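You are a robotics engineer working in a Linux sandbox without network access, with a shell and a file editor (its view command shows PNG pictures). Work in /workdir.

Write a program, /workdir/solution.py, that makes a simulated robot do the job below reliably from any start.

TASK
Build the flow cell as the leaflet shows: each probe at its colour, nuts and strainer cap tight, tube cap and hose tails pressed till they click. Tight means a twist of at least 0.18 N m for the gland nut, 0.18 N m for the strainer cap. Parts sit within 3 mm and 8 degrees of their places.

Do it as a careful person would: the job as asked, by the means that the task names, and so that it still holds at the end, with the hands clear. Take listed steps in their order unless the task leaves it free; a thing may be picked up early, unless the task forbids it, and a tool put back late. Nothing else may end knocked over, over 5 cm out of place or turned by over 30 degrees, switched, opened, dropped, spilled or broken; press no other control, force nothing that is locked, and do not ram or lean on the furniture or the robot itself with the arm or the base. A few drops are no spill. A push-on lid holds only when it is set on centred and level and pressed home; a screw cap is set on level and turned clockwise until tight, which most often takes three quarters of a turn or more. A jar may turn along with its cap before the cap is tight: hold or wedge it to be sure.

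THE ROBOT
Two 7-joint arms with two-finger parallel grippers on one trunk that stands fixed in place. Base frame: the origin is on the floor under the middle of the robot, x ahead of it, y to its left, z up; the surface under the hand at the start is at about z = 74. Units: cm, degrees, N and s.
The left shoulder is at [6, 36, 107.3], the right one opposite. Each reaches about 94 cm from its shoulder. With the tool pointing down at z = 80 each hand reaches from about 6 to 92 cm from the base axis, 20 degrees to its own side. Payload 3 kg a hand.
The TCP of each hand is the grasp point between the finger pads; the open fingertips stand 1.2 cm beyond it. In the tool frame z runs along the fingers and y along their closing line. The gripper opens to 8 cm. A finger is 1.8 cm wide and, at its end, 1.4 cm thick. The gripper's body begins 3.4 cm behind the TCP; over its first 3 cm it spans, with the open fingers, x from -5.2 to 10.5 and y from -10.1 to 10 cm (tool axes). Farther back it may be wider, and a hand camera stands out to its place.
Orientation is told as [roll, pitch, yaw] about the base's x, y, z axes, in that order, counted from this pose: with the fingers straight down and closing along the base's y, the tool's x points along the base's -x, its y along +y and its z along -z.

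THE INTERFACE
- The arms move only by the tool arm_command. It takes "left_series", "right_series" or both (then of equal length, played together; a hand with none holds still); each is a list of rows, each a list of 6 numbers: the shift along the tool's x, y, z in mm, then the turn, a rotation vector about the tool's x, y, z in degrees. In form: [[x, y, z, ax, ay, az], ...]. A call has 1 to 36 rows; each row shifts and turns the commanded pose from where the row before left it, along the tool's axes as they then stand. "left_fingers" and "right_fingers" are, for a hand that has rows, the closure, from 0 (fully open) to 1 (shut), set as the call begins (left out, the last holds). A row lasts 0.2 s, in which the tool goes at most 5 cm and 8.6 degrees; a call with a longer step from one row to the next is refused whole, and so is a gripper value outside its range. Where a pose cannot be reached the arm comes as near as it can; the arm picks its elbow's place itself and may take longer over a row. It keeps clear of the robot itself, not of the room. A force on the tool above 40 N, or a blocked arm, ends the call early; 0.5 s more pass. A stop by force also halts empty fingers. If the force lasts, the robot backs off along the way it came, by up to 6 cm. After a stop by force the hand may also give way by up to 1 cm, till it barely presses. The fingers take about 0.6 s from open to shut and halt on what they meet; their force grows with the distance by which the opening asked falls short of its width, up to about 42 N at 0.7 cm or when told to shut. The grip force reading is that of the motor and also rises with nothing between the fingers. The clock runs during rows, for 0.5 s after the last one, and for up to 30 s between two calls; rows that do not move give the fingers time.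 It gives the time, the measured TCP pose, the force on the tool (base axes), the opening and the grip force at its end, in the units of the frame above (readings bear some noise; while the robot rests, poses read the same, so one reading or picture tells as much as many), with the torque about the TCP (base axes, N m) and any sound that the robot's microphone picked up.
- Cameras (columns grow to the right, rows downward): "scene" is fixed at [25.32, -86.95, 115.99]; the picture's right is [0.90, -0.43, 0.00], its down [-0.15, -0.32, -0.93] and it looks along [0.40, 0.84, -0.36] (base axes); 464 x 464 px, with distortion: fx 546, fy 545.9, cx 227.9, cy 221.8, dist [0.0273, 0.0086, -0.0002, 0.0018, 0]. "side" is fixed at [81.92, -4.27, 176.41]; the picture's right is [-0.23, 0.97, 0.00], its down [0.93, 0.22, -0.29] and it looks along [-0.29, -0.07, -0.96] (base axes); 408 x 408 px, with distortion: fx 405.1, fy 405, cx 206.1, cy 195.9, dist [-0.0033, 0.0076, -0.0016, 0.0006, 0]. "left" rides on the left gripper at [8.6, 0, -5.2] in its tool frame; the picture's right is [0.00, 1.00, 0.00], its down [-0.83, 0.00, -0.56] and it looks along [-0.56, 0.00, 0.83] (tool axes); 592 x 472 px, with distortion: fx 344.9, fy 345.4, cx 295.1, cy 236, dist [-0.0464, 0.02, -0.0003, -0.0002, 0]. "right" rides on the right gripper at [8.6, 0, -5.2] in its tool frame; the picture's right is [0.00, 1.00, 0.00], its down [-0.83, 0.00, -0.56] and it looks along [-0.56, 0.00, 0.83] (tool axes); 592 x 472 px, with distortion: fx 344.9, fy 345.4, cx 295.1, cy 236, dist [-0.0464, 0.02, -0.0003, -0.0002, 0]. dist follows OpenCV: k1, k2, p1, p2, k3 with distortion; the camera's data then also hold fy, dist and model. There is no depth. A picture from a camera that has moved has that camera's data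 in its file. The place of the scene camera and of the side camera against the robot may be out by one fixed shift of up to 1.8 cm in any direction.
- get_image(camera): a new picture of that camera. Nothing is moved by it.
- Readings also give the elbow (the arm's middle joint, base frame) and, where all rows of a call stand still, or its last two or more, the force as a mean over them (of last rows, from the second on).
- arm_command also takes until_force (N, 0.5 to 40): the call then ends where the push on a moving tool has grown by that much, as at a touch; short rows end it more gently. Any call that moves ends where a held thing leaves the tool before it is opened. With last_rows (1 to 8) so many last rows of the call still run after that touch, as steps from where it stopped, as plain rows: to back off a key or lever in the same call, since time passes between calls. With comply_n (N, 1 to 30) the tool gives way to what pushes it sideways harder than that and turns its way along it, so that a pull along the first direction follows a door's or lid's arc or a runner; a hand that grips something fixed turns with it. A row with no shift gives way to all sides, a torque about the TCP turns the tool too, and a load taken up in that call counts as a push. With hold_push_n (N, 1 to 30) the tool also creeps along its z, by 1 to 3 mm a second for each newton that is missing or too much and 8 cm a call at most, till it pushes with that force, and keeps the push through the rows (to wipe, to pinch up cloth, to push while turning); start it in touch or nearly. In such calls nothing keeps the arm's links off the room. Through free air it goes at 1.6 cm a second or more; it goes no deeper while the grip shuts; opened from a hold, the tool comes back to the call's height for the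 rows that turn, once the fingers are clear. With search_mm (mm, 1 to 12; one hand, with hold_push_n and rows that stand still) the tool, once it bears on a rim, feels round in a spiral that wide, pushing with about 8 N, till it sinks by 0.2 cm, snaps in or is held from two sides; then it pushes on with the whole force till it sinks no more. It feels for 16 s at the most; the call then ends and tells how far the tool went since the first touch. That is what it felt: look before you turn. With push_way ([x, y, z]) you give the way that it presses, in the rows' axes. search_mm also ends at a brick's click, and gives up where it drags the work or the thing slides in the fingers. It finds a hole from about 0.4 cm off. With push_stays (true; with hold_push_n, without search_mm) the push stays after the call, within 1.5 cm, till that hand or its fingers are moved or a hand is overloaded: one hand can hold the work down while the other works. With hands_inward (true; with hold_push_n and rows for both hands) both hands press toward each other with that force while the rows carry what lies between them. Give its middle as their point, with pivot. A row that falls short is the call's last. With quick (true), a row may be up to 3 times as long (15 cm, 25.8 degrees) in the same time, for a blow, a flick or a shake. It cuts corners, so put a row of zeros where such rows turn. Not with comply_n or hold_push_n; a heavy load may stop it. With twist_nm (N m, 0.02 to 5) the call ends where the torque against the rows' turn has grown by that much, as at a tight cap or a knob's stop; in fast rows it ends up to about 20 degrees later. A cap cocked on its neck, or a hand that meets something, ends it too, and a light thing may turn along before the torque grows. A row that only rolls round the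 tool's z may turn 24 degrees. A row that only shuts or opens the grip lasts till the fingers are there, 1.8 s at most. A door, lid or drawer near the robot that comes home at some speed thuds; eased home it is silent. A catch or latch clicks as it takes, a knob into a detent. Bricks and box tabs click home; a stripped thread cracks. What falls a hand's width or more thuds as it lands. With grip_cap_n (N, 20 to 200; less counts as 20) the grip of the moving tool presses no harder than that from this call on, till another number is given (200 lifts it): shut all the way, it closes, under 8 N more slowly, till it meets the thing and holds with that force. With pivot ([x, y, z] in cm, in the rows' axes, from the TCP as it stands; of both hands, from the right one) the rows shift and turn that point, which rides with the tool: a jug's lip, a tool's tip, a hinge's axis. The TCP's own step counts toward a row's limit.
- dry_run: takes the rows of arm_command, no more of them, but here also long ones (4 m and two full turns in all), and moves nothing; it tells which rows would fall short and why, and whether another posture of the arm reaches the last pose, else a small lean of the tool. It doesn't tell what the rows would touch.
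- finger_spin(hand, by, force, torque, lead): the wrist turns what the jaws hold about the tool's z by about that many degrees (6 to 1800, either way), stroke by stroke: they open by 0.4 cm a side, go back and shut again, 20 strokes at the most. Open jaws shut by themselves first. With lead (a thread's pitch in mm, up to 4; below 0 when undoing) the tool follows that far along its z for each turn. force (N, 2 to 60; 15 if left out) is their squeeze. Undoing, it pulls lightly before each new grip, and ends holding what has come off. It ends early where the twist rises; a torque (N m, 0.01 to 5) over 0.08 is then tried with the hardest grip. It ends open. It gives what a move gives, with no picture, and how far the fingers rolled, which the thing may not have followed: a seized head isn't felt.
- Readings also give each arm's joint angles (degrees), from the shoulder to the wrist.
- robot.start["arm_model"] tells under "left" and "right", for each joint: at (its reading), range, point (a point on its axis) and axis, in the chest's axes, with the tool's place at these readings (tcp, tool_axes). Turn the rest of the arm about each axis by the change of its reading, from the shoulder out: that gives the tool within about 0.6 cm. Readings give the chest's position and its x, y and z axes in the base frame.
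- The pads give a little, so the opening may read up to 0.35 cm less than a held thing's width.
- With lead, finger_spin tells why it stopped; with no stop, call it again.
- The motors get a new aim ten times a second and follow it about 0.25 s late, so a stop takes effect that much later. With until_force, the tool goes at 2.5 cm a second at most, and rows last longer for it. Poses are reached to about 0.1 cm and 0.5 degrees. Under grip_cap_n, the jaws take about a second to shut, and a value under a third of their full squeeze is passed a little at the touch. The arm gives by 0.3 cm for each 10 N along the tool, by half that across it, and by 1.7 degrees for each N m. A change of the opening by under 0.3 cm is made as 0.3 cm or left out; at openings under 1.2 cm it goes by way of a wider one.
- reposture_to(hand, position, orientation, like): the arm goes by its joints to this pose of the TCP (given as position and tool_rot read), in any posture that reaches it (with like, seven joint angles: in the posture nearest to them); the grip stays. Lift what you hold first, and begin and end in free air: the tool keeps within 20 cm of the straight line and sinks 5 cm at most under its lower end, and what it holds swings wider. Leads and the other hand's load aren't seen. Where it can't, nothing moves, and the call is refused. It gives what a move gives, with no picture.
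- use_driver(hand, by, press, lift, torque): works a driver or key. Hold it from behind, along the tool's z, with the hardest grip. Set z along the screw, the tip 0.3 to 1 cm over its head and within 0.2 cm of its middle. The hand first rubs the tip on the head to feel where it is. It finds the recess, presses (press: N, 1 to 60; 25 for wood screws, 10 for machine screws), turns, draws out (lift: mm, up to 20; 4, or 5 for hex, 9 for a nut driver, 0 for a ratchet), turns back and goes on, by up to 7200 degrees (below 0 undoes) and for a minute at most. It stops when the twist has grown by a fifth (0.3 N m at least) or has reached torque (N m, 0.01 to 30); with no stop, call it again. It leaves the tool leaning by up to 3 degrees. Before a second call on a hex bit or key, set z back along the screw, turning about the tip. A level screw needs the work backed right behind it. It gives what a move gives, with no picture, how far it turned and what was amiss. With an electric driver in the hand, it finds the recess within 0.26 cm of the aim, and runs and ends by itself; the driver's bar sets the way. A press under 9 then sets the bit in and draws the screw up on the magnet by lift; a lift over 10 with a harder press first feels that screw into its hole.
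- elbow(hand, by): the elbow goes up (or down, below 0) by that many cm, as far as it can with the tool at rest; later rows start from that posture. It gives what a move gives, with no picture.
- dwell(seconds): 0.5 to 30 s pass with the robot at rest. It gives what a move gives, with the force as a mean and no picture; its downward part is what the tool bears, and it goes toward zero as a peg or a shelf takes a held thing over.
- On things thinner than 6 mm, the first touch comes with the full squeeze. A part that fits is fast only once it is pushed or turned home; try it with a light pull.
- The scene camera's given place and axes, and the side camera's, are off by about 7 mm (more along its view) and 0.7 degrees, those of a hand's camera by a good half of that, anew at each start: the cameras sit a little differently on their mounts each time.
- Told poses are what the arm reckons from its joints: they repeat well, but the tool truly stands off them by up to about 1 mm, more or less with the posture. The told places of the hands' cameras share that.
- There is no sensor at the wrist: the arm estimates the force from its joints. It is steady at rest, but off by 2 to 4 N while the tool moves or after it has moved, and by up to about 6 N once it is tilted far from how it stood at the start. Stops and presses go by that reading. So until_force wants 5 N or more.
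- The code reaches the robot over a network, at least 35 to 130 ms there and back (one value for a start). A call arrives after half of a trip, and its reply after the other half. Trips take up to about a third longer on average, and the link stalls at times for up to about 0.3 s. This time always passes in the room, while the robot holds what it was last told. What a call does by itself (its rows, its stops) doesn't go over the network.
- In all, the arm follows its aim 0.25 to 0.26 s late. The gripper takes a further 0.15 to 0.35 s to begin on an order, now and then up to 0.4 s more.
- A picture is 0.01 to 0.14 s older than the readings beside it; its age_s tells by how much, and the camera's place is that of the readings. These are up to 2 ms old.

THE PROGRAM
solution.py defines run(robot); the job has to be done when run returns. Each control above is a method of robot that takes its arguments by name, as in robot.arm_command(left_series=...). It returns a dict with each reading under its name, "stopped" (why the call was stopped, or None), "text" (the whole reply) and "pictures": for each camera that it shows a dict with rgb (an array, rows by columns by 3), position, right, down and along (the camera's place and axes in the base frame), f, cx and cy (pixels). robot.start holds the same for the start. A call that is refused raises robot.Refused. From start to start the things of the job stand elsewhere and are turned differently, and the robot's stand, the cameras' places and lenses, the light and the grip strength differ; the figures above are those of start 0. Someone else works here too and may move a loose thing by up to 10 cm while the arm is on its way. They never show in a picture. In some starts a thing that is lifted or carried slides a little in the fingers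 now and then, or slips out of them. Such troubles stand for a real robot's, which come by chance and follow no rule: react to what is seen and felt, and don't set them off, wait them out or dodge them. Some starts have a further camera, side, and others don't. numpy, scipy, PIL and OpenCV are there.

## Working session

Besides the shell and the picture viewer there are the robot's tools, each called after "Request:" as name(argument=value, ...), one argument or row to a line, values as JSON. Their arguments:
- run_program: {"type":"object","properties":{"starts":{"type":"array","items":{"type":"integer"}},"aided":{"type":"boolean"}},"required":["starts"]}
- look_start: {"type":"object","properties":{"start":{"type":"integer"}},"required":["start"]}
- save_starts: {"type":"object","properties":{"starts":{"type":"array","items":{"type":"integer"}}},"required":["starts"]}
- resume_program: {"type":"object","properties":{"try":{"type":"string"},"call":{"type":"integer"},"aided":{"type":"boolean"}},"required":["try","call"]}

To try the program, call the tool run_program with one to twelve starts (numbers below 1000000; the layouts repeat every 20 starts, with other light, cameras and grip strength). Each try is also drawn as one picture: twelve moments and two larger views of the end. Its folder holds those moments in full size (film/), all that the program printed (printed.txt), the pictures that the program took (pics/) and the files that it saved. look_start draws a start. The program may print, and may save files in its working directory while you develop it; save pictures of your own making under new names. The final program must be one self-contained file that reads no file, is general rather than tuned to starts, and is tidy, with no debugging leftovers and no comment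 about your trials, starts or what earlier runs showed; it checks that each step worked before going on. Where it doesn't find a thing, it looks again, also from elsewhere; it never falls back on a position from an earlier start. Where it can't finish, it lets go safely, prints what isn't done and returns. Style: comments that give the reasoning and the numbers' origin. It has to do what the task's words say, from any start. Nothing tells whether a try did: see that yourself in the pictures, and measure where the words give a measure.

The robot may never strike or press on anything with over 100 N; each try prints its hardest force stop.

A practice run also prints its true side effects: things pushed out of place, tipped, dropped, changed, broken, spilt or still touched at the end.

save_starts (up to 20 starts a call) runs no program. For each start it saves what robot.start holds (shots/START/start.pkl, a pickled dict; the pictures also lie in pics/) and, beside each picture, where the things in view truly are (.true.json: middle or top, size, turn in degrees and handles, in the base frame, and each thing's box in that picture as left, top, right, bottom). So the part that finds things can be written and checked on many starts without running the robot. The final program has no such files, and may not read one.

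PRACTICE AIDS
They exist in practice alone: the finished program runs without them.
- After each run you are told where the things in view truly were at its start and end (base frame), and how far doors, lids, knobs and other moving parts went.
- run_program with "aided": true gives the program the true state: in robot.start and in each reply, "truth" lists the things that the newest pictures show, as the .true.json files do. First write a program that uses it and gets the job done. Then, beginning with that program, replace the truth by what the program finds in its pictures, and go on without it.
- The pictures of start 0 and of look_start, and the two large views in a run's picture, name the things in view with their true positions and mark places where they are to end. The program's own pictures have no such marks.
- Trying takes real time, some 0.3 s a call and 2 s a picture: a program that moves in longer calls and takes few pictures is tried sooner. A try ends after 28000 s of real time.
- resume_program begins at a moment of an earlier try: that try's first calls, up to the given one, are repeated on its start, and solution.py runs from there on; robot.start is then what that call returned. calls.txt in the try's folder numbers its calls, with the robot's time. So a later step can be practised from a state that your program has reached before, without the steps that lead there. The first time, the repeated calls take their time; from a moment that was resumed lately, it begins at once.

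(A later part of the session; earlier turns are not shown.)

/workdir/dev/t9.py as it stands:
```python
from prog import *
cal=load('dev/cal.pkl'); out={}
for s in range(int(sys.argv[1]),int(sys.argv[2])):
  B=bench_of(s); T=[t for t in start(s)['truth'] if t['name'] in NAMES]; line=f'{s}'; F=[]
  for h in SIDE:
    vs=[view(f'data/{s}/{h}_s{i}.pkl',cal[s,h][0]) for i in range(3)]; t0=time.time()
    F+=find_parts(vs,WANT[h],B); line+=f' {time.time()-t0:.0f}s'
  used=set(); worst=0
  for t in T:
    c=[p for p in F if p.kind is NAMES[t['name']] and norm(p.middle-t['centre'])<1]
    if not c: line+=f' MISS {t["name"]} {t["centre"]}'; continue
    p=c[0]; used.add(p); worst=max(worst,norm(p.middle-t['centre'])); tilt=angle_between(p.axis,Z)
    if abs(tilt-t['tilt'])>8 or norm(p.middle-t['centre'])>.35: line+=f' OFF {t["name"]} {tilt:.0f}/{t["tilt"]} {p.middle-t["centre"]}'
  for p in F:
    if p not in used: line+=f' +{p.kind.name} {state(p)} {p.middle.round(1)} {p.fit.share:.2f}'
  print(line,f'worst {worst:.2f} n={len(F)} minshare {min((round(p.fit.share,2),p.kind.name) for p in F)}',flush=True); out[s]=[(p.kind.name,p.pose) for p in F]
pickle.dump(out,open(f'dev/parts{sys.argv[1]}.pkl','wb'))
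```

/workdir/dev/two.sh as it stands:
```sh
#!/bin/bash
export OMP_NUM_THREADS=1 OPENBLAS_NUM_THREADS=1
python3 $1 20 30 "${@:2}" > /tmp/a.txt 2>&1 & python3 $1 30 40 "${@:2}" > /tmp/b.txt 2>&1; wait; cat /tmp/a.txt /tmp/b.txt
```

View /workdir/v/m.png

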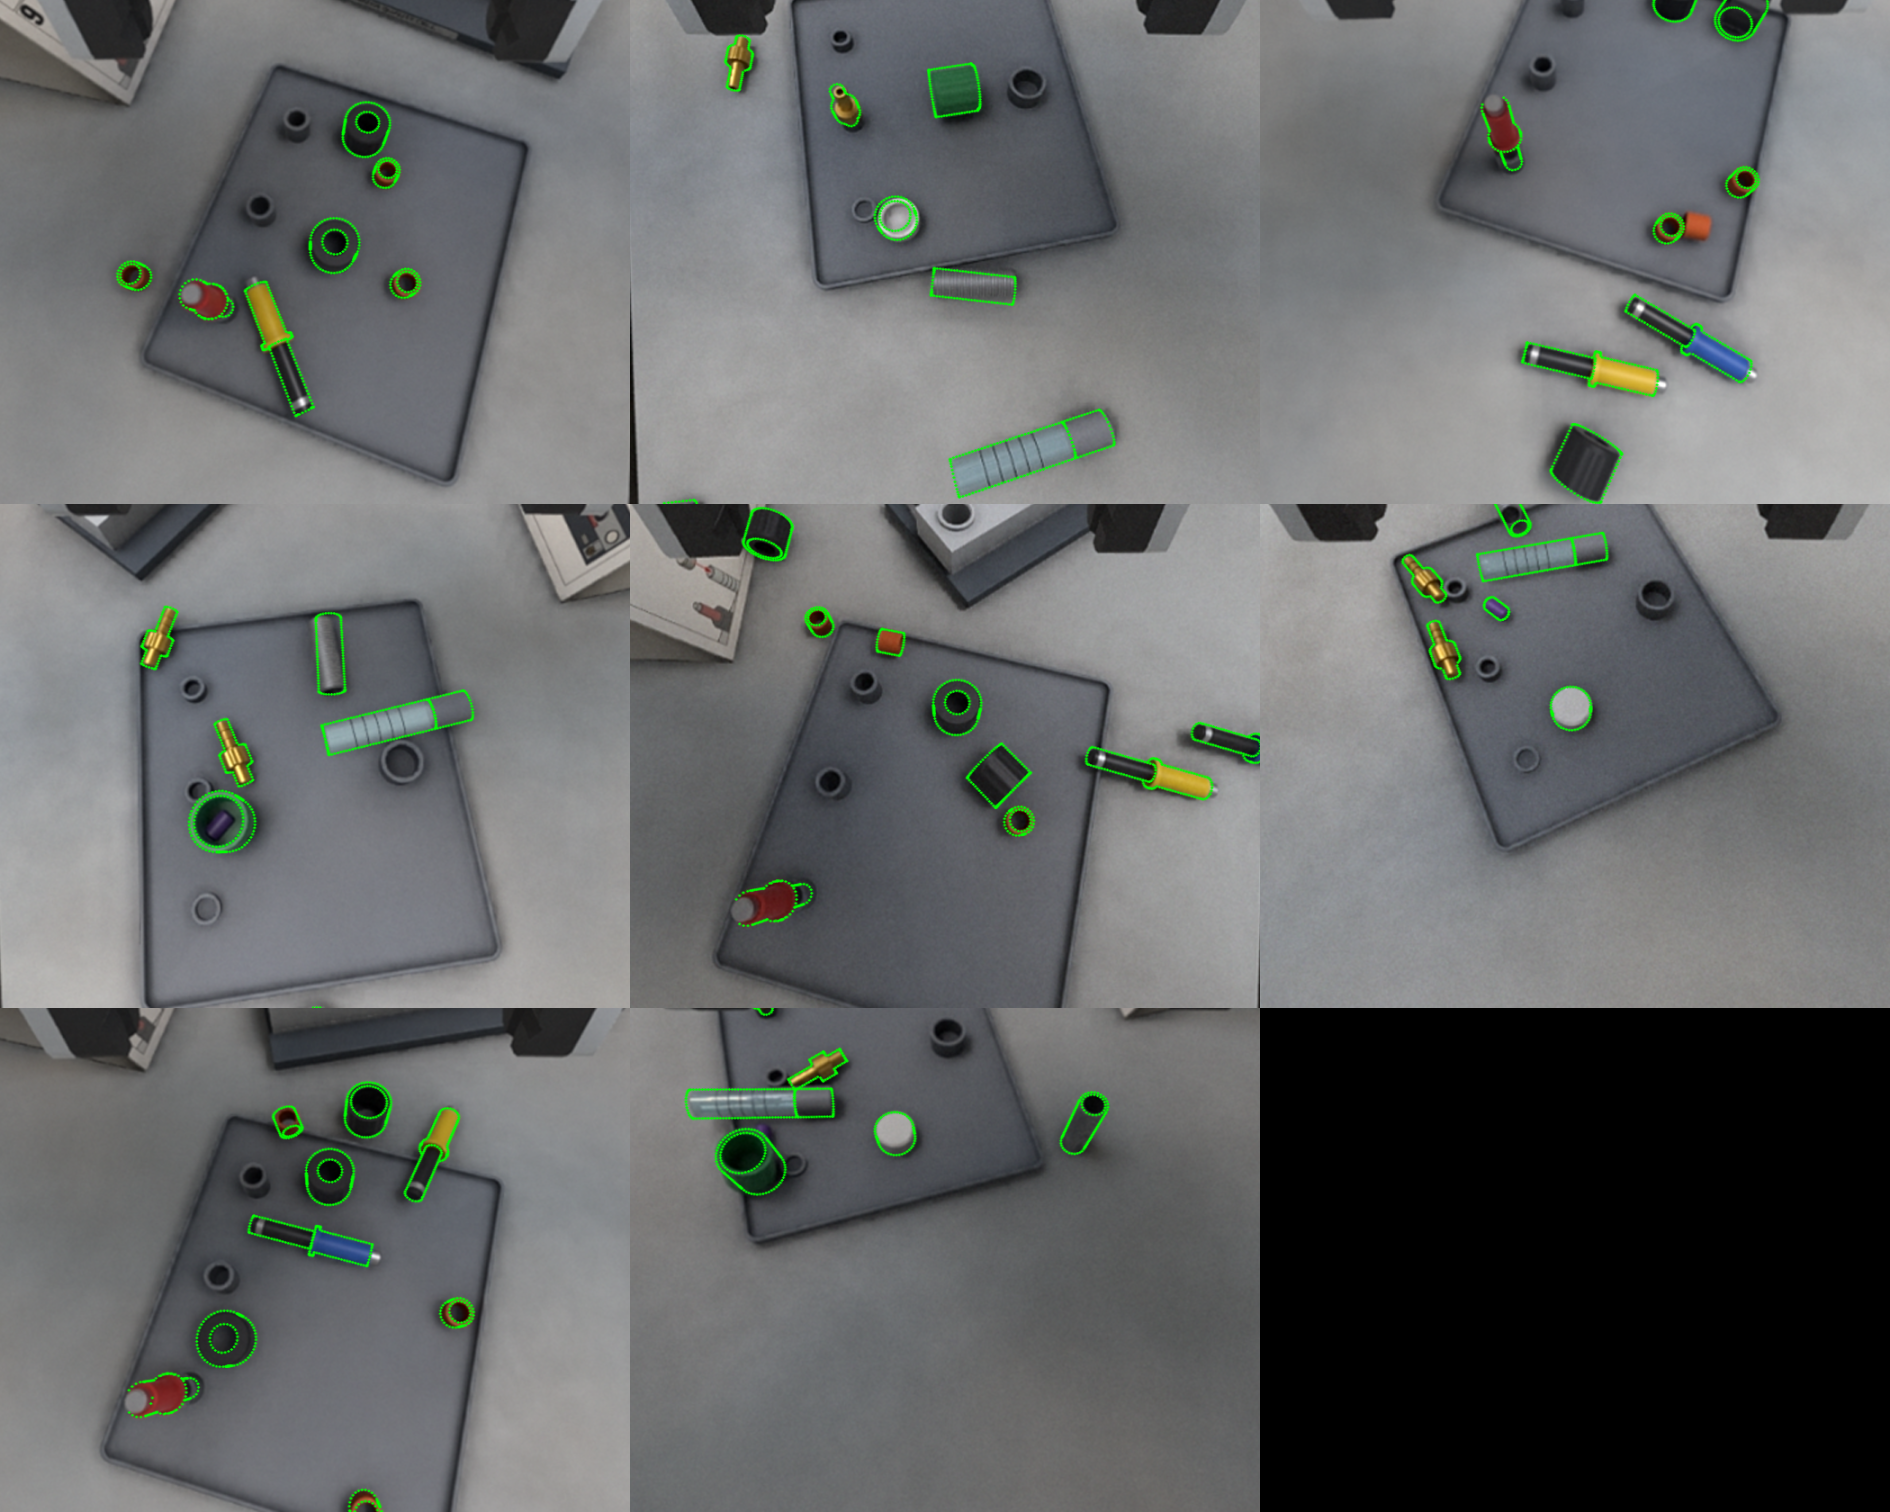

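```bash
cd /workdir
grep -v "^ *truth" runs/006_start11/printed.txt | cut -c1-175 | head -75; grep -h -i "search\|felt\|sank\|sink" runs/006_start11/calls.txt | head -5
```

```text
calib left [53.85 -6.85 -1.9   0.09 -0.19  0.24 -0.01  0.   -0.  ]
at seal0       t21 [0.   0.02 0.06] [0.3, 0.0, 0.2] F [-0.1, 0.4, 2.5] T [-0.31, -0.16, 0.07] gap 3.06 0.1  
  grip         t23 [0.   0.02 0.07] [0.3, 0.0, 0.2] F [-0.2, 0.3, 2.5] T [-0.3, -0.17, 0.08] gap 1.66 17.5  
  lifted       t25 [-0.08 -0.02 16.06] [0.3, 0.1, 0.2] F [1.7, 0.3, 1.4] T [-0.23, 0.1, 0.07] gap 1.66 17.7  
hover seal0    t28 [ 0.   -0.06  1.52] [0.3, 0.0, 0.2] F [-0.1, 1.0, 2.2] T [-0.39, 0.06, 0.19] gap 1.66 17.1  
  down         t31 [ 0.01 -0.09 -0.06] [0.3, 0.0, 0.2] F [-0.7, 1.7, 1.6] T [-0.49, -0.04, 0.18] gap 1.66 17.2 stopped in row 6 (left hand): the force on the tool changed by a
  search       t34 [-0.1   0.02 -0.62] [0.2, -0.1, 0.1] F [-0.1, 1.0, 3.3] T [-0.37, 0.05, 0.25] gap 1.66 17.3 stopped in row 3 (left hand): it sank and bears again, or is hel
  press        t41 [0.03 0.   0.96] [0.2, -0.1, 0.1] F [-0.3, 0.3, 1.9] T [-0.31, -0.03, 0.02] gap 0.0 9.9 stopped in row 12 (left hand): the force on the tool changed by as m
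   resync [-0.09  0.09 -0.15]
at seal1       t48 [ 0.01 -0.11  0.47] [-0.3, 0.0, 0.0] F [0.1, -0.5, 2.1] T [-0.03, 0.05, 0.2] gap 3.09 0.0 stopped in row 4 (left hand): the force on the tool passed its lim
  grip         t49 [ 0.15 -0.11  0.42] [-0.3, -0.2, -0.2] F [-1.9, -2.6, 13.7] T [-0.24, -0.09, 0.12] gap 1.62 17.2  {'stops so far': '1, the hardest at 40 N'}
  lifted       t51 [ 0.02  0.   16.05] [0.0, 0.2, -0.1] F [0.2, 0.3, 1.0] T [-0.07, 0.11, 0.02] gap 1.61 16.8  {'stops so far': '1, the hardest at 40 N'}
hover seal1    t55 [ 0.08 -0.03  1.35] [0.0, 0.1, -0.1] F [-0.9, 1.1, 1.6] T [-0.32, -0.13, 0.11] gap 1.61 17.2  {'stops so far': '1, the hardest at 40 N'}
  down         t58 [ 0.08 -0.02  0.25] [0.0, 0.2, -0.1] F [-0.6, 1.1, 2.6] T [-0.3, 0.01, 0.28] gap 1.61 16.7 stopped in row 4 (left hand): the force on the tool changed by as
  search       t60 [-0.01  0.03 -0.32] [-0.1, 0.0, -0.1] F [0.8, 2.1, 3.3] T [-0.33, 0.06, 0.31] gap 1.61 16.8 stopped in row 3 (left hand): it sank and bears again, or is hel
  press        t67 [-0.01 -0.01  0.97] [0.0, -0.1, -0.1] F [0.0, -0.6, 2.0] T [-0.3, -0.04, 0.08] gap 0.0 4.4 stopped in row 12 (left hand): the force on the tool changed by a
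   resync [-0.01  0.02 -0.13]
at seal2       t73 [ 0.   -0.03 -0.02] [-0.1, -0.2, -0.1] F [-0.7, 0.7, 2.5] T [-0.31, -0.11, 0.23] gap 3.09 0.0  {'stops so far': '1, the hardest at 40 N'}
  grip         t74 [-0.01  0.01  0.03] [-0.1, -0.2, -0.1] F [0.1, 1.5, 1.2] T [-0.39, 0.05, 0.08] gap 1.62 16.6  {'stops so far': '1, the hardest at 40 N'}
  lifted       t76 [-0.05 -0.01 15.6 ] [-0.1, -0.1, -0.1] F [0.7, 1.1, 0.6] T [-0.3, -0.03, 0.14] gap 1.62 17.4  {'stops so far': '1, the hardest at 40 N'}
hover seal2    t80 [ 0.1  -0.13  1.54] [0.1, 0.0, 0.0] F [-0.4, 0.7, 1.2] T [-0.23, 0.05, 0.09] gap 1.62 17.5  {'stops so far': '1, the hardest at 40 N'}
  down         t83 [ 0.04 -0.06 -0.19] [0.1, 0.1, 0.0] F [-1.1, 1.4, 1.4] T [-0.29, -0.13, 0.09] gap 1.62 17.1 stopped in row 6 (left hand): the force on the tool changed by a
  search       t90 [ 0.04 -0.05 -0.65] [0.3, 0.5, 0.3] F [-0.6, 0.9, 2.6] T [-0.21, -0.05, 0.07] gap 1.62 16.7 stopped in row 3 (left hand): it sank and bears again, or is hel
  press        t97 [-0.02 -0.06  0.96] [0.5, 0.4, 0.3] F [0.4, 0.8, 1.6] T [-0.4, -0.09, 0.15] gap 0.0 3.2 stopped in row 13 (left hand): the force on the tool changed by as m
   resync [-0.08  0.18 -0.15]
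at acidity     t103 [-0.06 -0.02  0.04] [0.0, -0.1, 0.0] F [-0.3, 1.3, 1.3] T [-0.32, -0.13, 0.1] gap 2.9 0.0  {'stops so far': '1, the hardest at 40 N'}
  grip         t104 [-0.06 -0.02  0.03] [0.0, -0.1, 0.0] F [-0.3, 1.3, 1.3] T [-0.33, -0.12, 0.1] gap 1.5 44.1  {'stops so far': '1, the hardest at 40 N'}
  lifted       t105 [-0.08 -0.02 10.57] [0.0, -0.1, 0.0] F [0.4, -0.5, 1.9] T [-0.01, 0.04, -0.05] gap 1.5 45.0  {'stops so far': '1, the hardest at 40 N'}
hover acidity  t109 [-0.02 -0.09  1.58] [-0.1, 0.0, 0.2] F [0.1, 0.5, 0.9] T [-0.14, -0.03, 0.24] gap 1.5 45.3  {'stops so far': '1, the hardest at 40 N'}
  down         t112 [ 0.04 -0.13  0.19] [-0.1, 0.0, 0.2] F [0.4, 1.6, 2.3] T [-0.26, 0.14, 0.14] gap 1.5 44.9 stopped in row 5 (left hand): the force on the tool changed by as
  search       t116 [-0.06 -0.05 -3.85] [0.8, 0.3, 0.3] F [-0.4, 1.9, 0.9] T [-0.44, 0.0, 0.09] gap 1.5 44.7 stopped in row 3 (left hand): it sank and bears again, or is held 
  press        t118 [-0.04 -0.08 -3.85] [0.8, 0.3, 0.3] F [0.4, 1.5, 0.9] T [-0.34, 0.09, 0.09] gap 1.5 44.9 stopped in row 8 (left hand): the force on the tool changed by as 
at oxygen      t125 [-0.01  0.03 -0.04] [0.0, 0.1, 0.0] F [0.5, 1.3, 1.2] T [-0.4, 0.09, 0.19] gap 2.9 0.1  {'stops so far': '1, the hardest at 40 N'}
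  grip         t126 [-0.02  0.03 -0.04] [0.0, 0.1, 0.1] F [0.6, 1.1, 1.2] T [-0.39, 0.1, 0.18] gap 1.5 45.5  {'stops so far': '1, the hardest at 40 N'}
  lifted       t127 [-0.05  0.03 10.47] [0.0, 0.2, 0.0] F [0.3, 0.7, 0.8] T [-0.42, 0.01, 0.08] gap 1.5 45.2  {'stops so far': '1, the hardest at 40 N'}
hover oxygen   t130 [-0.04  0.04  1.44] [0.0, 0.1, 0.0] F [0.0, 0.9, 1.0] T [-0.22, -0.02, 0.11] gap 1.5 45.2  {'stops so far': '1, the hardest at 40 N'}
  down         t139 [ 0.01  0.03 -3.94] [0.0, 0.1, 0.0] F [0.8, 1.1, 2.3] T [-0.24, 0.07, 0.17] gap 1.5 45.2 stopped in row 32 (left hand): the force on the tool changed by as
  press        t141 [ 0.02  0.01 -3.94] [0.0, 0.1, 0.0] F [0.0, 1.1, 1.8] T [-0.25, 0.05, 0.15] gap 1.5 44.2 stopped in row 9 (left hand): the force on the tool changed by as 
at conductivity t148 [0.02 0.09 0.02] [0.0, 0.1, 0.1] F [-1.1, 1.6, 2.0] T [-0.37, -0.1, 0.21] gap 2.9 0.0  {'stops so far': '1, the hardest at 40 N'}
  grip         t150 [0.02 0.08 0.03] [0.0, 0.1, 0.1] F [-1.3, 1.3, 2.2] T [-0.38, -0.13, 0.22] gap 1.5 45.4  {'stops so far': '1, the hardest at 40 N'}
  lifted       t151 [ 0.01  0.03 10.56] [0.0, 0.1, 0.1] F [0.1, 1.2, 0.1] T [-0.39, -0.12, 0.03] gap 1.5 45.1  {'stops so far': '1, the hardest at 40 N'}
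hover conductivity t155 [ 0.03 -0.01  1.51] [0.0, -0.1, -0.2] F [0.5, 1.6, 1.9] T [-0.32, 0.0, 0.19] gap 1.5 45.0  {'stops so far': '1, the hardest at 40 N'}
  down         t158 [ 0.09 -0.01  0.29] [0.0, -0.1, -0.2] F [0.5, 0.6, 2.3] T [-0.26, -0.1, 0.26] gap 1.5 44.6 stopped in row 5 (left hand): the force on the tool changed by a
  search       t175 [ 0.27  0.07 -0.17] [-0.4, 0.4, -1.0] F [-4.9, 0.9, 10.2] T [-0.45, 0.51, 0.25] gap 1.5 44.8  {'the left tool went since the first touch': [0.18, 0.07, -0.
  press        t178 [ 0.39  0.09 -0.2 ] [-0.5, -0.1, -0.2] F [-0.3, -1.4, 2.9] T [-0.52, 0.21, 0.34] gap 1.5 44.9 stopped in row 10 (left hand): the force on the tool changed 
   resync [ 0.07  0.19 -0.03]
   resync [-0.25  0.02  0.24]
at nut0        t186 [ 0.06 -0.03 -0.01] [0.3, 0.1, 0.2] F [0.1, 0.7, 1.3] T [-0.22, 0.04, 0.1] gap 4.59 0.1  {'stops so far': '1, the hardest at 40 N'}
  grip         t187 [ 0.07 -0.03  0.  ] [0.3, 0.1, 0.2] F [0.0, 0.8, 1.3] T [-0.22, 0.04, 0.1] gap 3.09 45.1  {'stops so far': '1, the hardest at 40 N'}
  lifted       t189 [-0.01 -0.08 14.42] [0.3, 0.1, 0.1] F [0.0, 1.0, 1.6] T [-0.3, 0.02, -0.09] gap 3.09 44.8  {'stops so far': '1, the hardest at 40 N'}
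hover nut0     t192 [ 0.13 -0.06  1.55] [-0.1, -0.1, 0.3] F [1.3, 0.8, 0.3] T [-0.34, 0.14, -0.06] gap 3.09 44.9  {'stops so far': '1, the hardest at 40 N'}
  down         t201 [ 0.12  0.   -5.71] [0.0, 0.0, 0.3] F [-2.4, 1.8, 1.2] T [-0.25, -0.01, 0.25] gap 3.03 44.0 stopped in row 35 (left hand): the force on the tool changed by
  spin         t245 [-0.08  0.04 -6.  ] [-0.2, -0.1, 179.8] F [0.3, 0.8, 1.0] T [-0.36, -0.13, 0.04] gap 4.76 0.2  {'stops so far': '1, the hardest at 40 N', 'fingers rolled':
  spin         t284 [-0.08  0.02 -6.07] [-1.0, 0.2, -126.9] F [1.1, 1.3, 1.0] T [-0.2, 0.1, 0.1] gap 4.78 0.0 the twist at the wrist rose to the torque asked for {'stops so fa
at nut1        t293 [ 0.05  0.01 -0.06] [-0.3, -0.1, -0.1] F [0.9, 0.7, 1.1] T [-0.42, 0.08, 0.26] gap 4.58 0.0  {'stops so far': '1, the hardest at 40 N'}
  grip         t295 [ 0.04  0.02 -0.06] [-0.3, -0.1, -0.1] F [0.9, 0.7, 1.1] T [-0.41, 0.09, 0.27] gap 3.09 44.2  {'stops so far': '1, the hardest at 40 N'}
  lifted       t297 [-0.01  0.06 14.39] [-0.3, -0.1, -0.1] F [-0.2, 2.6, 0.8] T [-0.45, 0.03, -0.1] gap 3.09 44.8  {'stops so far': '1, the hardest at 40 N'}
hover nut1     t301 [0.01 0.02 1.53] [-0.1, -0.1, 0.0] F [1.4, 1.1, 1.1] T [-0.24, 0.19, 0.15] gap 3.09 45.4  {'stops so far': '1, the hardest at 40 N'}
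  down         t310 [-0.03  0.01 -5.79] [-0.1, -0.1, 0.0] F [0.5, 2.0, 0.0] T [-0.36, -0.08, 0.15] gap 3.09 44.6 stopped in row 35 (left hand): the force on the tool changed b
  spin         t354 [-0.08  0.03 -6.05] [-0.1, 0.3, 179.6] F [0.3, 1.2, 0.1] T [-0.4, -0.21, 0.11] gap 4.84 0.1  {'stops so far': '1, the hardest at 40 N', 'fingers rolled': 7
  spin         t395 [-0.04  0.02 -6.09] [-0.1, 0.6, -173.9] F [0.6, 1.5, 1.4] T [-0.38, 0.22, -0.23] gap 4.88 0.0 the twist at the wrist rose to the torque asked for {'stops s
at nut2        t405 [ 0.09 -0.01 -0.1 ] [0.0, -0.1, -0.1] F [-0.6, 0.7, 1.1] T [-0.23, 0.09, 0.27] gap 4.58 0.1  {'stops so far': '1, the hardest at 40 N'}
  grip         t407 [ 0.09  0.   -0.1 ] [0.0, -0.1, -0.1] F [-0.6, 0.7, 1.0] T [-0.24, 0.08, 0.27] gap 3.06 44.8  {'stops so far': '1, the hardest at 40 N'}
  lifted       t408 [-0.02  0.01 14.35] [0.0, -0.1, -0.1] F [1.1, 1.5, 0.3] T [-0.39, 0.18, 0.15] gap 3.06 45.2  {'stops so far': '1, the hardest at 40 N'}
hover nut2     t411 [0.01 0.   1.42] [0.0, -0.1, -0.1] F [1.5, 0.6, 1.1] T [-0.19, 0.21, 0.25] gap 3.06 44.5  {'stops so far': '1, the hardest at 40 N'}
  down         t420 [ 0.02  0.   -5.83] [0.1, -0.1, -0.1] F [1.8, 1.1, 0.8] T [-0.31, 0.04, 0.31] gap 3.04 43.9 stopped in row 35 (left hand): the force on the tool changed by
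  turn         t424 [-0.06 -0.01 -5.88] [-0.1, -0.1, -144.4] F [-3.0, 0.2, 4.5] T [-0.18, 0.07, 0.07] gap 3.04 44.2  {'stops so far': '1, the hardest at 40 N'}
   resync [ 0.07  0.01 -0.18]
  turn         t435 [-0.05 -0.01 -6.14] [0.1, 0.0, -143.9] F [-2.9, 2.5, 5.0] T [-0.35, 0.03, -0.03] gap 3.03 45.1  {'stops so far': '1, the hardest at 40 N'}
  turn         t447 [-0.04 -0.02 -6.25] [0.0, 0.0, -144.3] F [-2.2, 1.3, 4.3] T [-0.18, 0.01, -0.06] gap 3.09 45.1  {'stops so far': '1, the hardest at 40 N'}
  turn         t455 [-0.13  0.   -6.34] [1.0, -0.6, -0.8] F [-1.0, 1.0, 2.6] T [0.01, -0.14, 0.07] gap 3.11 45.0 stopped in row 2 (left hand): the torque grew by the amount as
  turn         t460 [-0.07 -0.01 -6.23] [-0.1, -0.4, -1.7] F [-0.5, 0.2, 2.2] T [-0.3, 0.01, 0.13] gap 3.09 44.4 stopped in row 2 (left hand): the torque grew by the amount as
calib right [53.91 -6.84 -1.89  0.27 -0.11  0.28 -0.   -0.   -0.01]
   resync [-0.11 -0.05 -0.04]
at screen      t488 [0.09 0.06 0.47] [0.8, -0.5, 0.0] F [-0.2, -0.2, 10.1] T [0.55, -0.02, 0.14] gap 3.24 0.0  {'stops so far': '1, the hardest at 40 N'}
```

```bash
cd /workdir && grep -v "^ *truth" runs/008_start44/printed.txt | cut -c1-170 | head -30; grep -v "^ *truth" runs/007_start46/printed.txt | cut -c1-170 | head -42
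```

```text
calib right [66.24 -5.8  -1.54  0.06 -0.32 -0.09 -0.    0.01 -0.01]
   resync [-0.14 -0.03 -0.02]
grip screen    t23 [ 0.05 -0.02  0.  ] [0.0, 0.1, -0.3] F [-0.1, -1.5, -0.6] T [0.03, -0.05, 0.1] gap 1.73 19.4  
  down         t37 [ 0.17 -0.02 -3.78] [0.0, -0.1, -0.2] F [-0.3, 0.0, 0.1] T [-0.07, 0.0, 0.19] gap 1.73 19.3 stopped in row 30 (right hand): the force on the tool chang
   resync [-0.13  0.08 -0.01]
   resync [ 0.16 -0.04  0.07]
grip cap       t46 [ 0.01 -0.02 -0.02] [-0.1, -0.1, -0.1] F [0.5, -0.6, -0.7] T [-0.01, 0.11, 0.15] gap 3.31 32.3  
  down         t58 [-0.01 -0.08 -2.23] [0.0, -0.1, 0.3] F [0.9, -1.0, -1.4] T [0.03, -0.13, 0.19] gap 3.31 31.6 stopped in row 21 (right hand): the force on the tool chan
 grip          t65 [ 0.06 -0.08 -0.02] [0.2, 0.1, -114.9] F [3.9, 1.2, -0.7] T [-0.12, -0.19, 0.03] gap 3.31 32.5  
 turn 251      t68 [ 0.03 -0.06 -0.08] [0.1, 0.0, -24.8] F [0.8, -2.0, -0.3] T [0.1, -0.05, -0.02] gap 3.31 31.7  
 grip          t74 [ 0.07 -0.05 -0.17] [0.2, -0.2, -119.9] F [2.8, -3.4, -0.2] T [0.03, -0.03, 0.15] gap 3.31 32.3  
 turn 502      t78 [ 0.   -0.04 -0.26] [0.1, -0.3, -30.4] F [2.6, -4.6, 0.3] T [0.08, 0.07, 0.09] gap 3.31 32.4  
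 grip          t84 [ 0.03 -0.06 -0.09] [-0.2, 0.3, -114.8] F [2.1, -1.0, -0.4] T [-0.07, -0.06, 0.16] gap 3.31 31.5  
 turn 753      t87 [ 0.01 -0.03 -0.19] [0.1, 0.0, -24.8] F [2.1, -2.2, 0.4] T [0.07, 0.02, 0.07] gap 3.31 32.3  
 grip          t94 [ 0.07 -0.02 -0.13] [0.1, 0.0, -119.9] F [1.2, -1.2, 0.2] T [-0.01, 0.17, 0.07] gap 3.31 31.2  
 turn 1003     t97 [-0.03 -0.04 -0.21] [0.1, 0.0, -29.9] F [1.1, -1.3, -0.3] T [0.19, 0.04, -0.03] gap 3.31 31.4  
 grip          t104 [ 0.05 -0.01 -0.11] [0.1, 0.0, -114.7] F [0.3, -1.5, 0.3] T [0.09, 0.12, 0.1] gap 3.28 32.3  
 turn 1026     t105 [ 0.04 -0.06 -0.12] [0.0, -0.5, -139.4] F [-2.1, -3.0, -0.3] T [-0.21, -0.07, 0.16] gap 3.28 32.2 stopped in row 3 (right hand): the torque grew by th
 held          t106 [ 0.04 -0.06 -0.12] [0.0, -0.5, -139.3] F [-2.8, -3.6, 0.6] T [-0.13, 0.08, 0.04] gap 3.28 31.7  
 freed         t108 [ 0.12 -0.01 -0.12] [0.0, -0.5, -138.8] F [0.4, -0.6, -0.8] T [-0.08, -0.14, 0.02] gap 4.28 0.1  
 regrip        t112 [ 0.03 -0.03 -0.13] [-0.4, -0.2, -88.2] F [-2.8, -0.2, 0.1] T [-0.17, -0.11, -0.09] gap 3.31 31.9  
0.03   0.34   0.26   0.19   0.22   0.69    open          t121 [ 0.07 -0.03 -0.13] [-0.2, 0.0, -118.0] F [1.4, -0.4, -1.1] T [-0.07, 0.07, 0.16] gap 4.28 0.0  
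calib right [70.29  3.17 -1.57  0.52  0.13 -0.32  0.    0.   -0.  ]
   resync [-2.   -6.37  0.  ]
grip tail      t23 [ 0.15 -0.06 -0.02] [2.4, -6.7, -20.1] F [0.4, -2.5, 0.9] T [0.21, 0.12, 0.17] gap 0.84 31.8  
  down         t31 [ 0.34 -0.05 -0.13] [-0.2, -0.1, -0.1] F [-2.2, -1.6, -2.8] T [0.06, -0.06, 0.14] gap 0.84 31.6 stopped in row 8 (right hand): the force on the tool ch
  search       t42 [ 0.54 -0.04 -1.16] [-0.8, -1.2, -1.2] F [0.0, -5.7, 0.0] T [0.53, -0.09, 0.2] gap 0.84 32.3 stopped in row 3 (right hand): it sank and bears again, or
  push         t44 [ 0.54 -0.04 -1.16] [-0.7, -1.3, -1.2] F [-0.5, -5.5, 1.7] T [0.51, -0.04, 0.19] gap 0.84 32.3  
  push         t44 [ 0.54 -0.04 -1.17] [-0.7, -1.2, -1.2] F [-2.0, -6.3, 5.3] T [0.5, 0.02, 0.21] gap 0.84 31.7  
  push         t46 [ 0.54 -0.04 -1.19] [-0.8, -1.2, -1.2] F [-2.7, -6.5, 6.7] T [0.48, 0.03, 0.21] gap 0.84 31.8  
  push         t47 [ 0.54 -0.04 -1.21] [-0.8, -1.1, -1.2] F [-3.6, -6.9, 8.8] T [0.45, 0.09, 0.22] gap 0.84 32.4  
  push         t48 [ 0.56 -0.05 -1.23] [-0.8, -1.1, -1.2] F [-4.3, -7.3, 10.6] T [0.46, 0.09, 0.21] gap 0.84 32.0  
  push         t49 [ 0.57 -0.06 -1.25] [-0.7, -1.0, -1.2] F [-6.6, -6.5, 12.8] T [0.46, 0.16, 0.21] gap 0.84 32.5  
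  push         t50 [ 0.57 -0.05 -1.25] [-0.8, -1.1, -1.2] F [-6.5, -7.9, 15.2] T [0.41, 0.16, 0.2] gap 0.84 32.0  
  push         t51 [ 0.57 -0.05 -1.25] [-0.7, -1.1, -1.2] F [-9.0, -7.5, 17.3] T [0.43, 0.15, 0.21] gap 0.84 32.0  
  push         t52 [ 0.57 -0.05 -1.25] [-0.7, -1.1, -1.1] F [-9.9, -7.8, 19.3] T [0.41, 0.18, 0.2] gap 0.84 32.1  
  push         t53 [ 0.58 -0.05 -1.25] [-0.7, -1.1, -1.1] F [-10.9, -8.5, 21.4] T [0.43, 0.15, 0.21] gap 0.84 32.1  
  push         t54 [ 0.58 -0.05 -1.25] [-0.7, -1.2, -1.1] F [-11.9, -8.9, 23.3] T [0.42, 0.15, 0.23] gap 0.84 32.3  
  push         t55 [ 0.58 -0.05 -1.25] [-0.7, -1.2, -1.1] F [-13.8, -9.8, 27.2] T [0.4, 0.18, 0.22] gap 0.84 31.8  
  push         t56 [ 0.58 -0.05 -1.25] [-0.7, -1.2, -1.1] F [-14.7, -10.3, 29.1] T [0.41, 0.18, 0.21] gap 0.84 32.3  
  push         t57 [ 0.58 -0.05 -1.25] [-0.7, -1.3, -1.1] F [-15.6, -10.7, 31.1] T [0.4, 0.18, 0.24] gap 0.84 32.2  
  back         t58 [ 0.58 -0.05 -1.25] [-0.7, -1.3, -1.1] F [-13.1, -9.4, 25.2] T [0.4, 0.13, 0.23] gap 0.84 32.2  
  back         t59 [ 0.58 -0.05 -1.25] [-0.7, -1.3, -1.1] F [-10.6, -8.4, 19.6] T [0.45, 0.13, 0.23] gap 0.84 32.2  
   resync [ 0.15 -0.05 -0.05]
axes [[-0.   -0.71 -0.71]
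 [-1.    0.    0.  ]
 [ 0.    0.71 -0.71]] [[-0.    0.71 -0.71]
 [ 1.    0.   -0.  ]
 [ 0.   -0.71 -0.71]]
ho right       t72 [0.04 0.06 0.1 ] [0.4, -45.0, 89.7] F [-0.9, -2.8, -1.7] T [0.27, -0.04, -0.01] gap 1.75 0.0  
[65.2, 9.6, -34.4, 128.2, 74.6, 44.1, -115.0]
ho left 14     t78 [ 0.02 -0.02 -0.11] [-0.1, -45.0, -90.0] F [-0.5, 0.3, 0.0] T [0.24, 0.07, -0.21] gap 3.04 0.0  
[0.04 0.01 0.09] [-1.1, -3.7, -0.6] [49.4, -9.3, -28.9, 134.0, 52.4, 49.8, -103.5]
ho left 8      t80 [-0.04 -0.02 -0.11] [-0.1, -45.0, -90.0] F [0.3, -0.1, -0.1] T [-0.07, 0.13, -0.13] gap 3.04 0.0  
[ 0.03 -0.02  0.08] [-1.3, -3.6, -0.5] [52.1, -2.1, -26.7, 132.9, 61.4, 45.7, -108.6]
ho left 5      t82 [-0.03  0.04 -0.13] [-0.1, -45.0, -90.0] F [-1.3, 0.1, -0.2] T [-0.08, -0.1, -0.18] gap 3.04 0.1  
[ 0.03 -0.02  0.08] [-1.2, -3.2, -1.0] [52.9, 1.9, -25.3, 131.6, 66.0, 44.3, -111.2]
ho left 3.5    t83 [ 0.    0.03 -0.09] [-0.1, -45.0, -90.0] F [-1.1, 1.2, -1.2] T [-0.19, 0.02, -0.15] gap 3.04 0.0  
[ 0.03 -0.01  0.08] [-1.3, -3.5, -1.5] [53.3, 4.0, -24.5, 130.7, 68.2, 43.6, -112.3]
ho left 2.8    t84 [ 0.   -0.02 -0.12] [-0.1, -45.0, -90.0] F [-1.0, 0.4, 0.2] T [-0.08, 0.02, -0.15] gap 3.04 0.1  
[ 0.03 -0.01  0.08] [-1.2, -3.5, -1.5] [53.5, 4.9, -24.1, 130.3, 69.4, 43.3, -112.9]
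ho left 2.2    t85 [ 0.02  0.02 -0.03] [-0.1, -45.0, -90.0] F [0.6, 1.4, 0.2] T [-0.03, -0.01, -0.27] gap 3.04 0.1  
[ 0.02 -0.02  0.08] [-1.1, -4.0, -1.9] [53.5, 5.7, -23.8, 129.9, 70.1, 43.1, -113.3]
ff right       t92 [0.1  0.05 0.07] [41.6, -89.8, 48.3] F [-3.0, -2.1, -1.5] T [0.07, -0.03, -0.06] gap 1.75 0.0  
```

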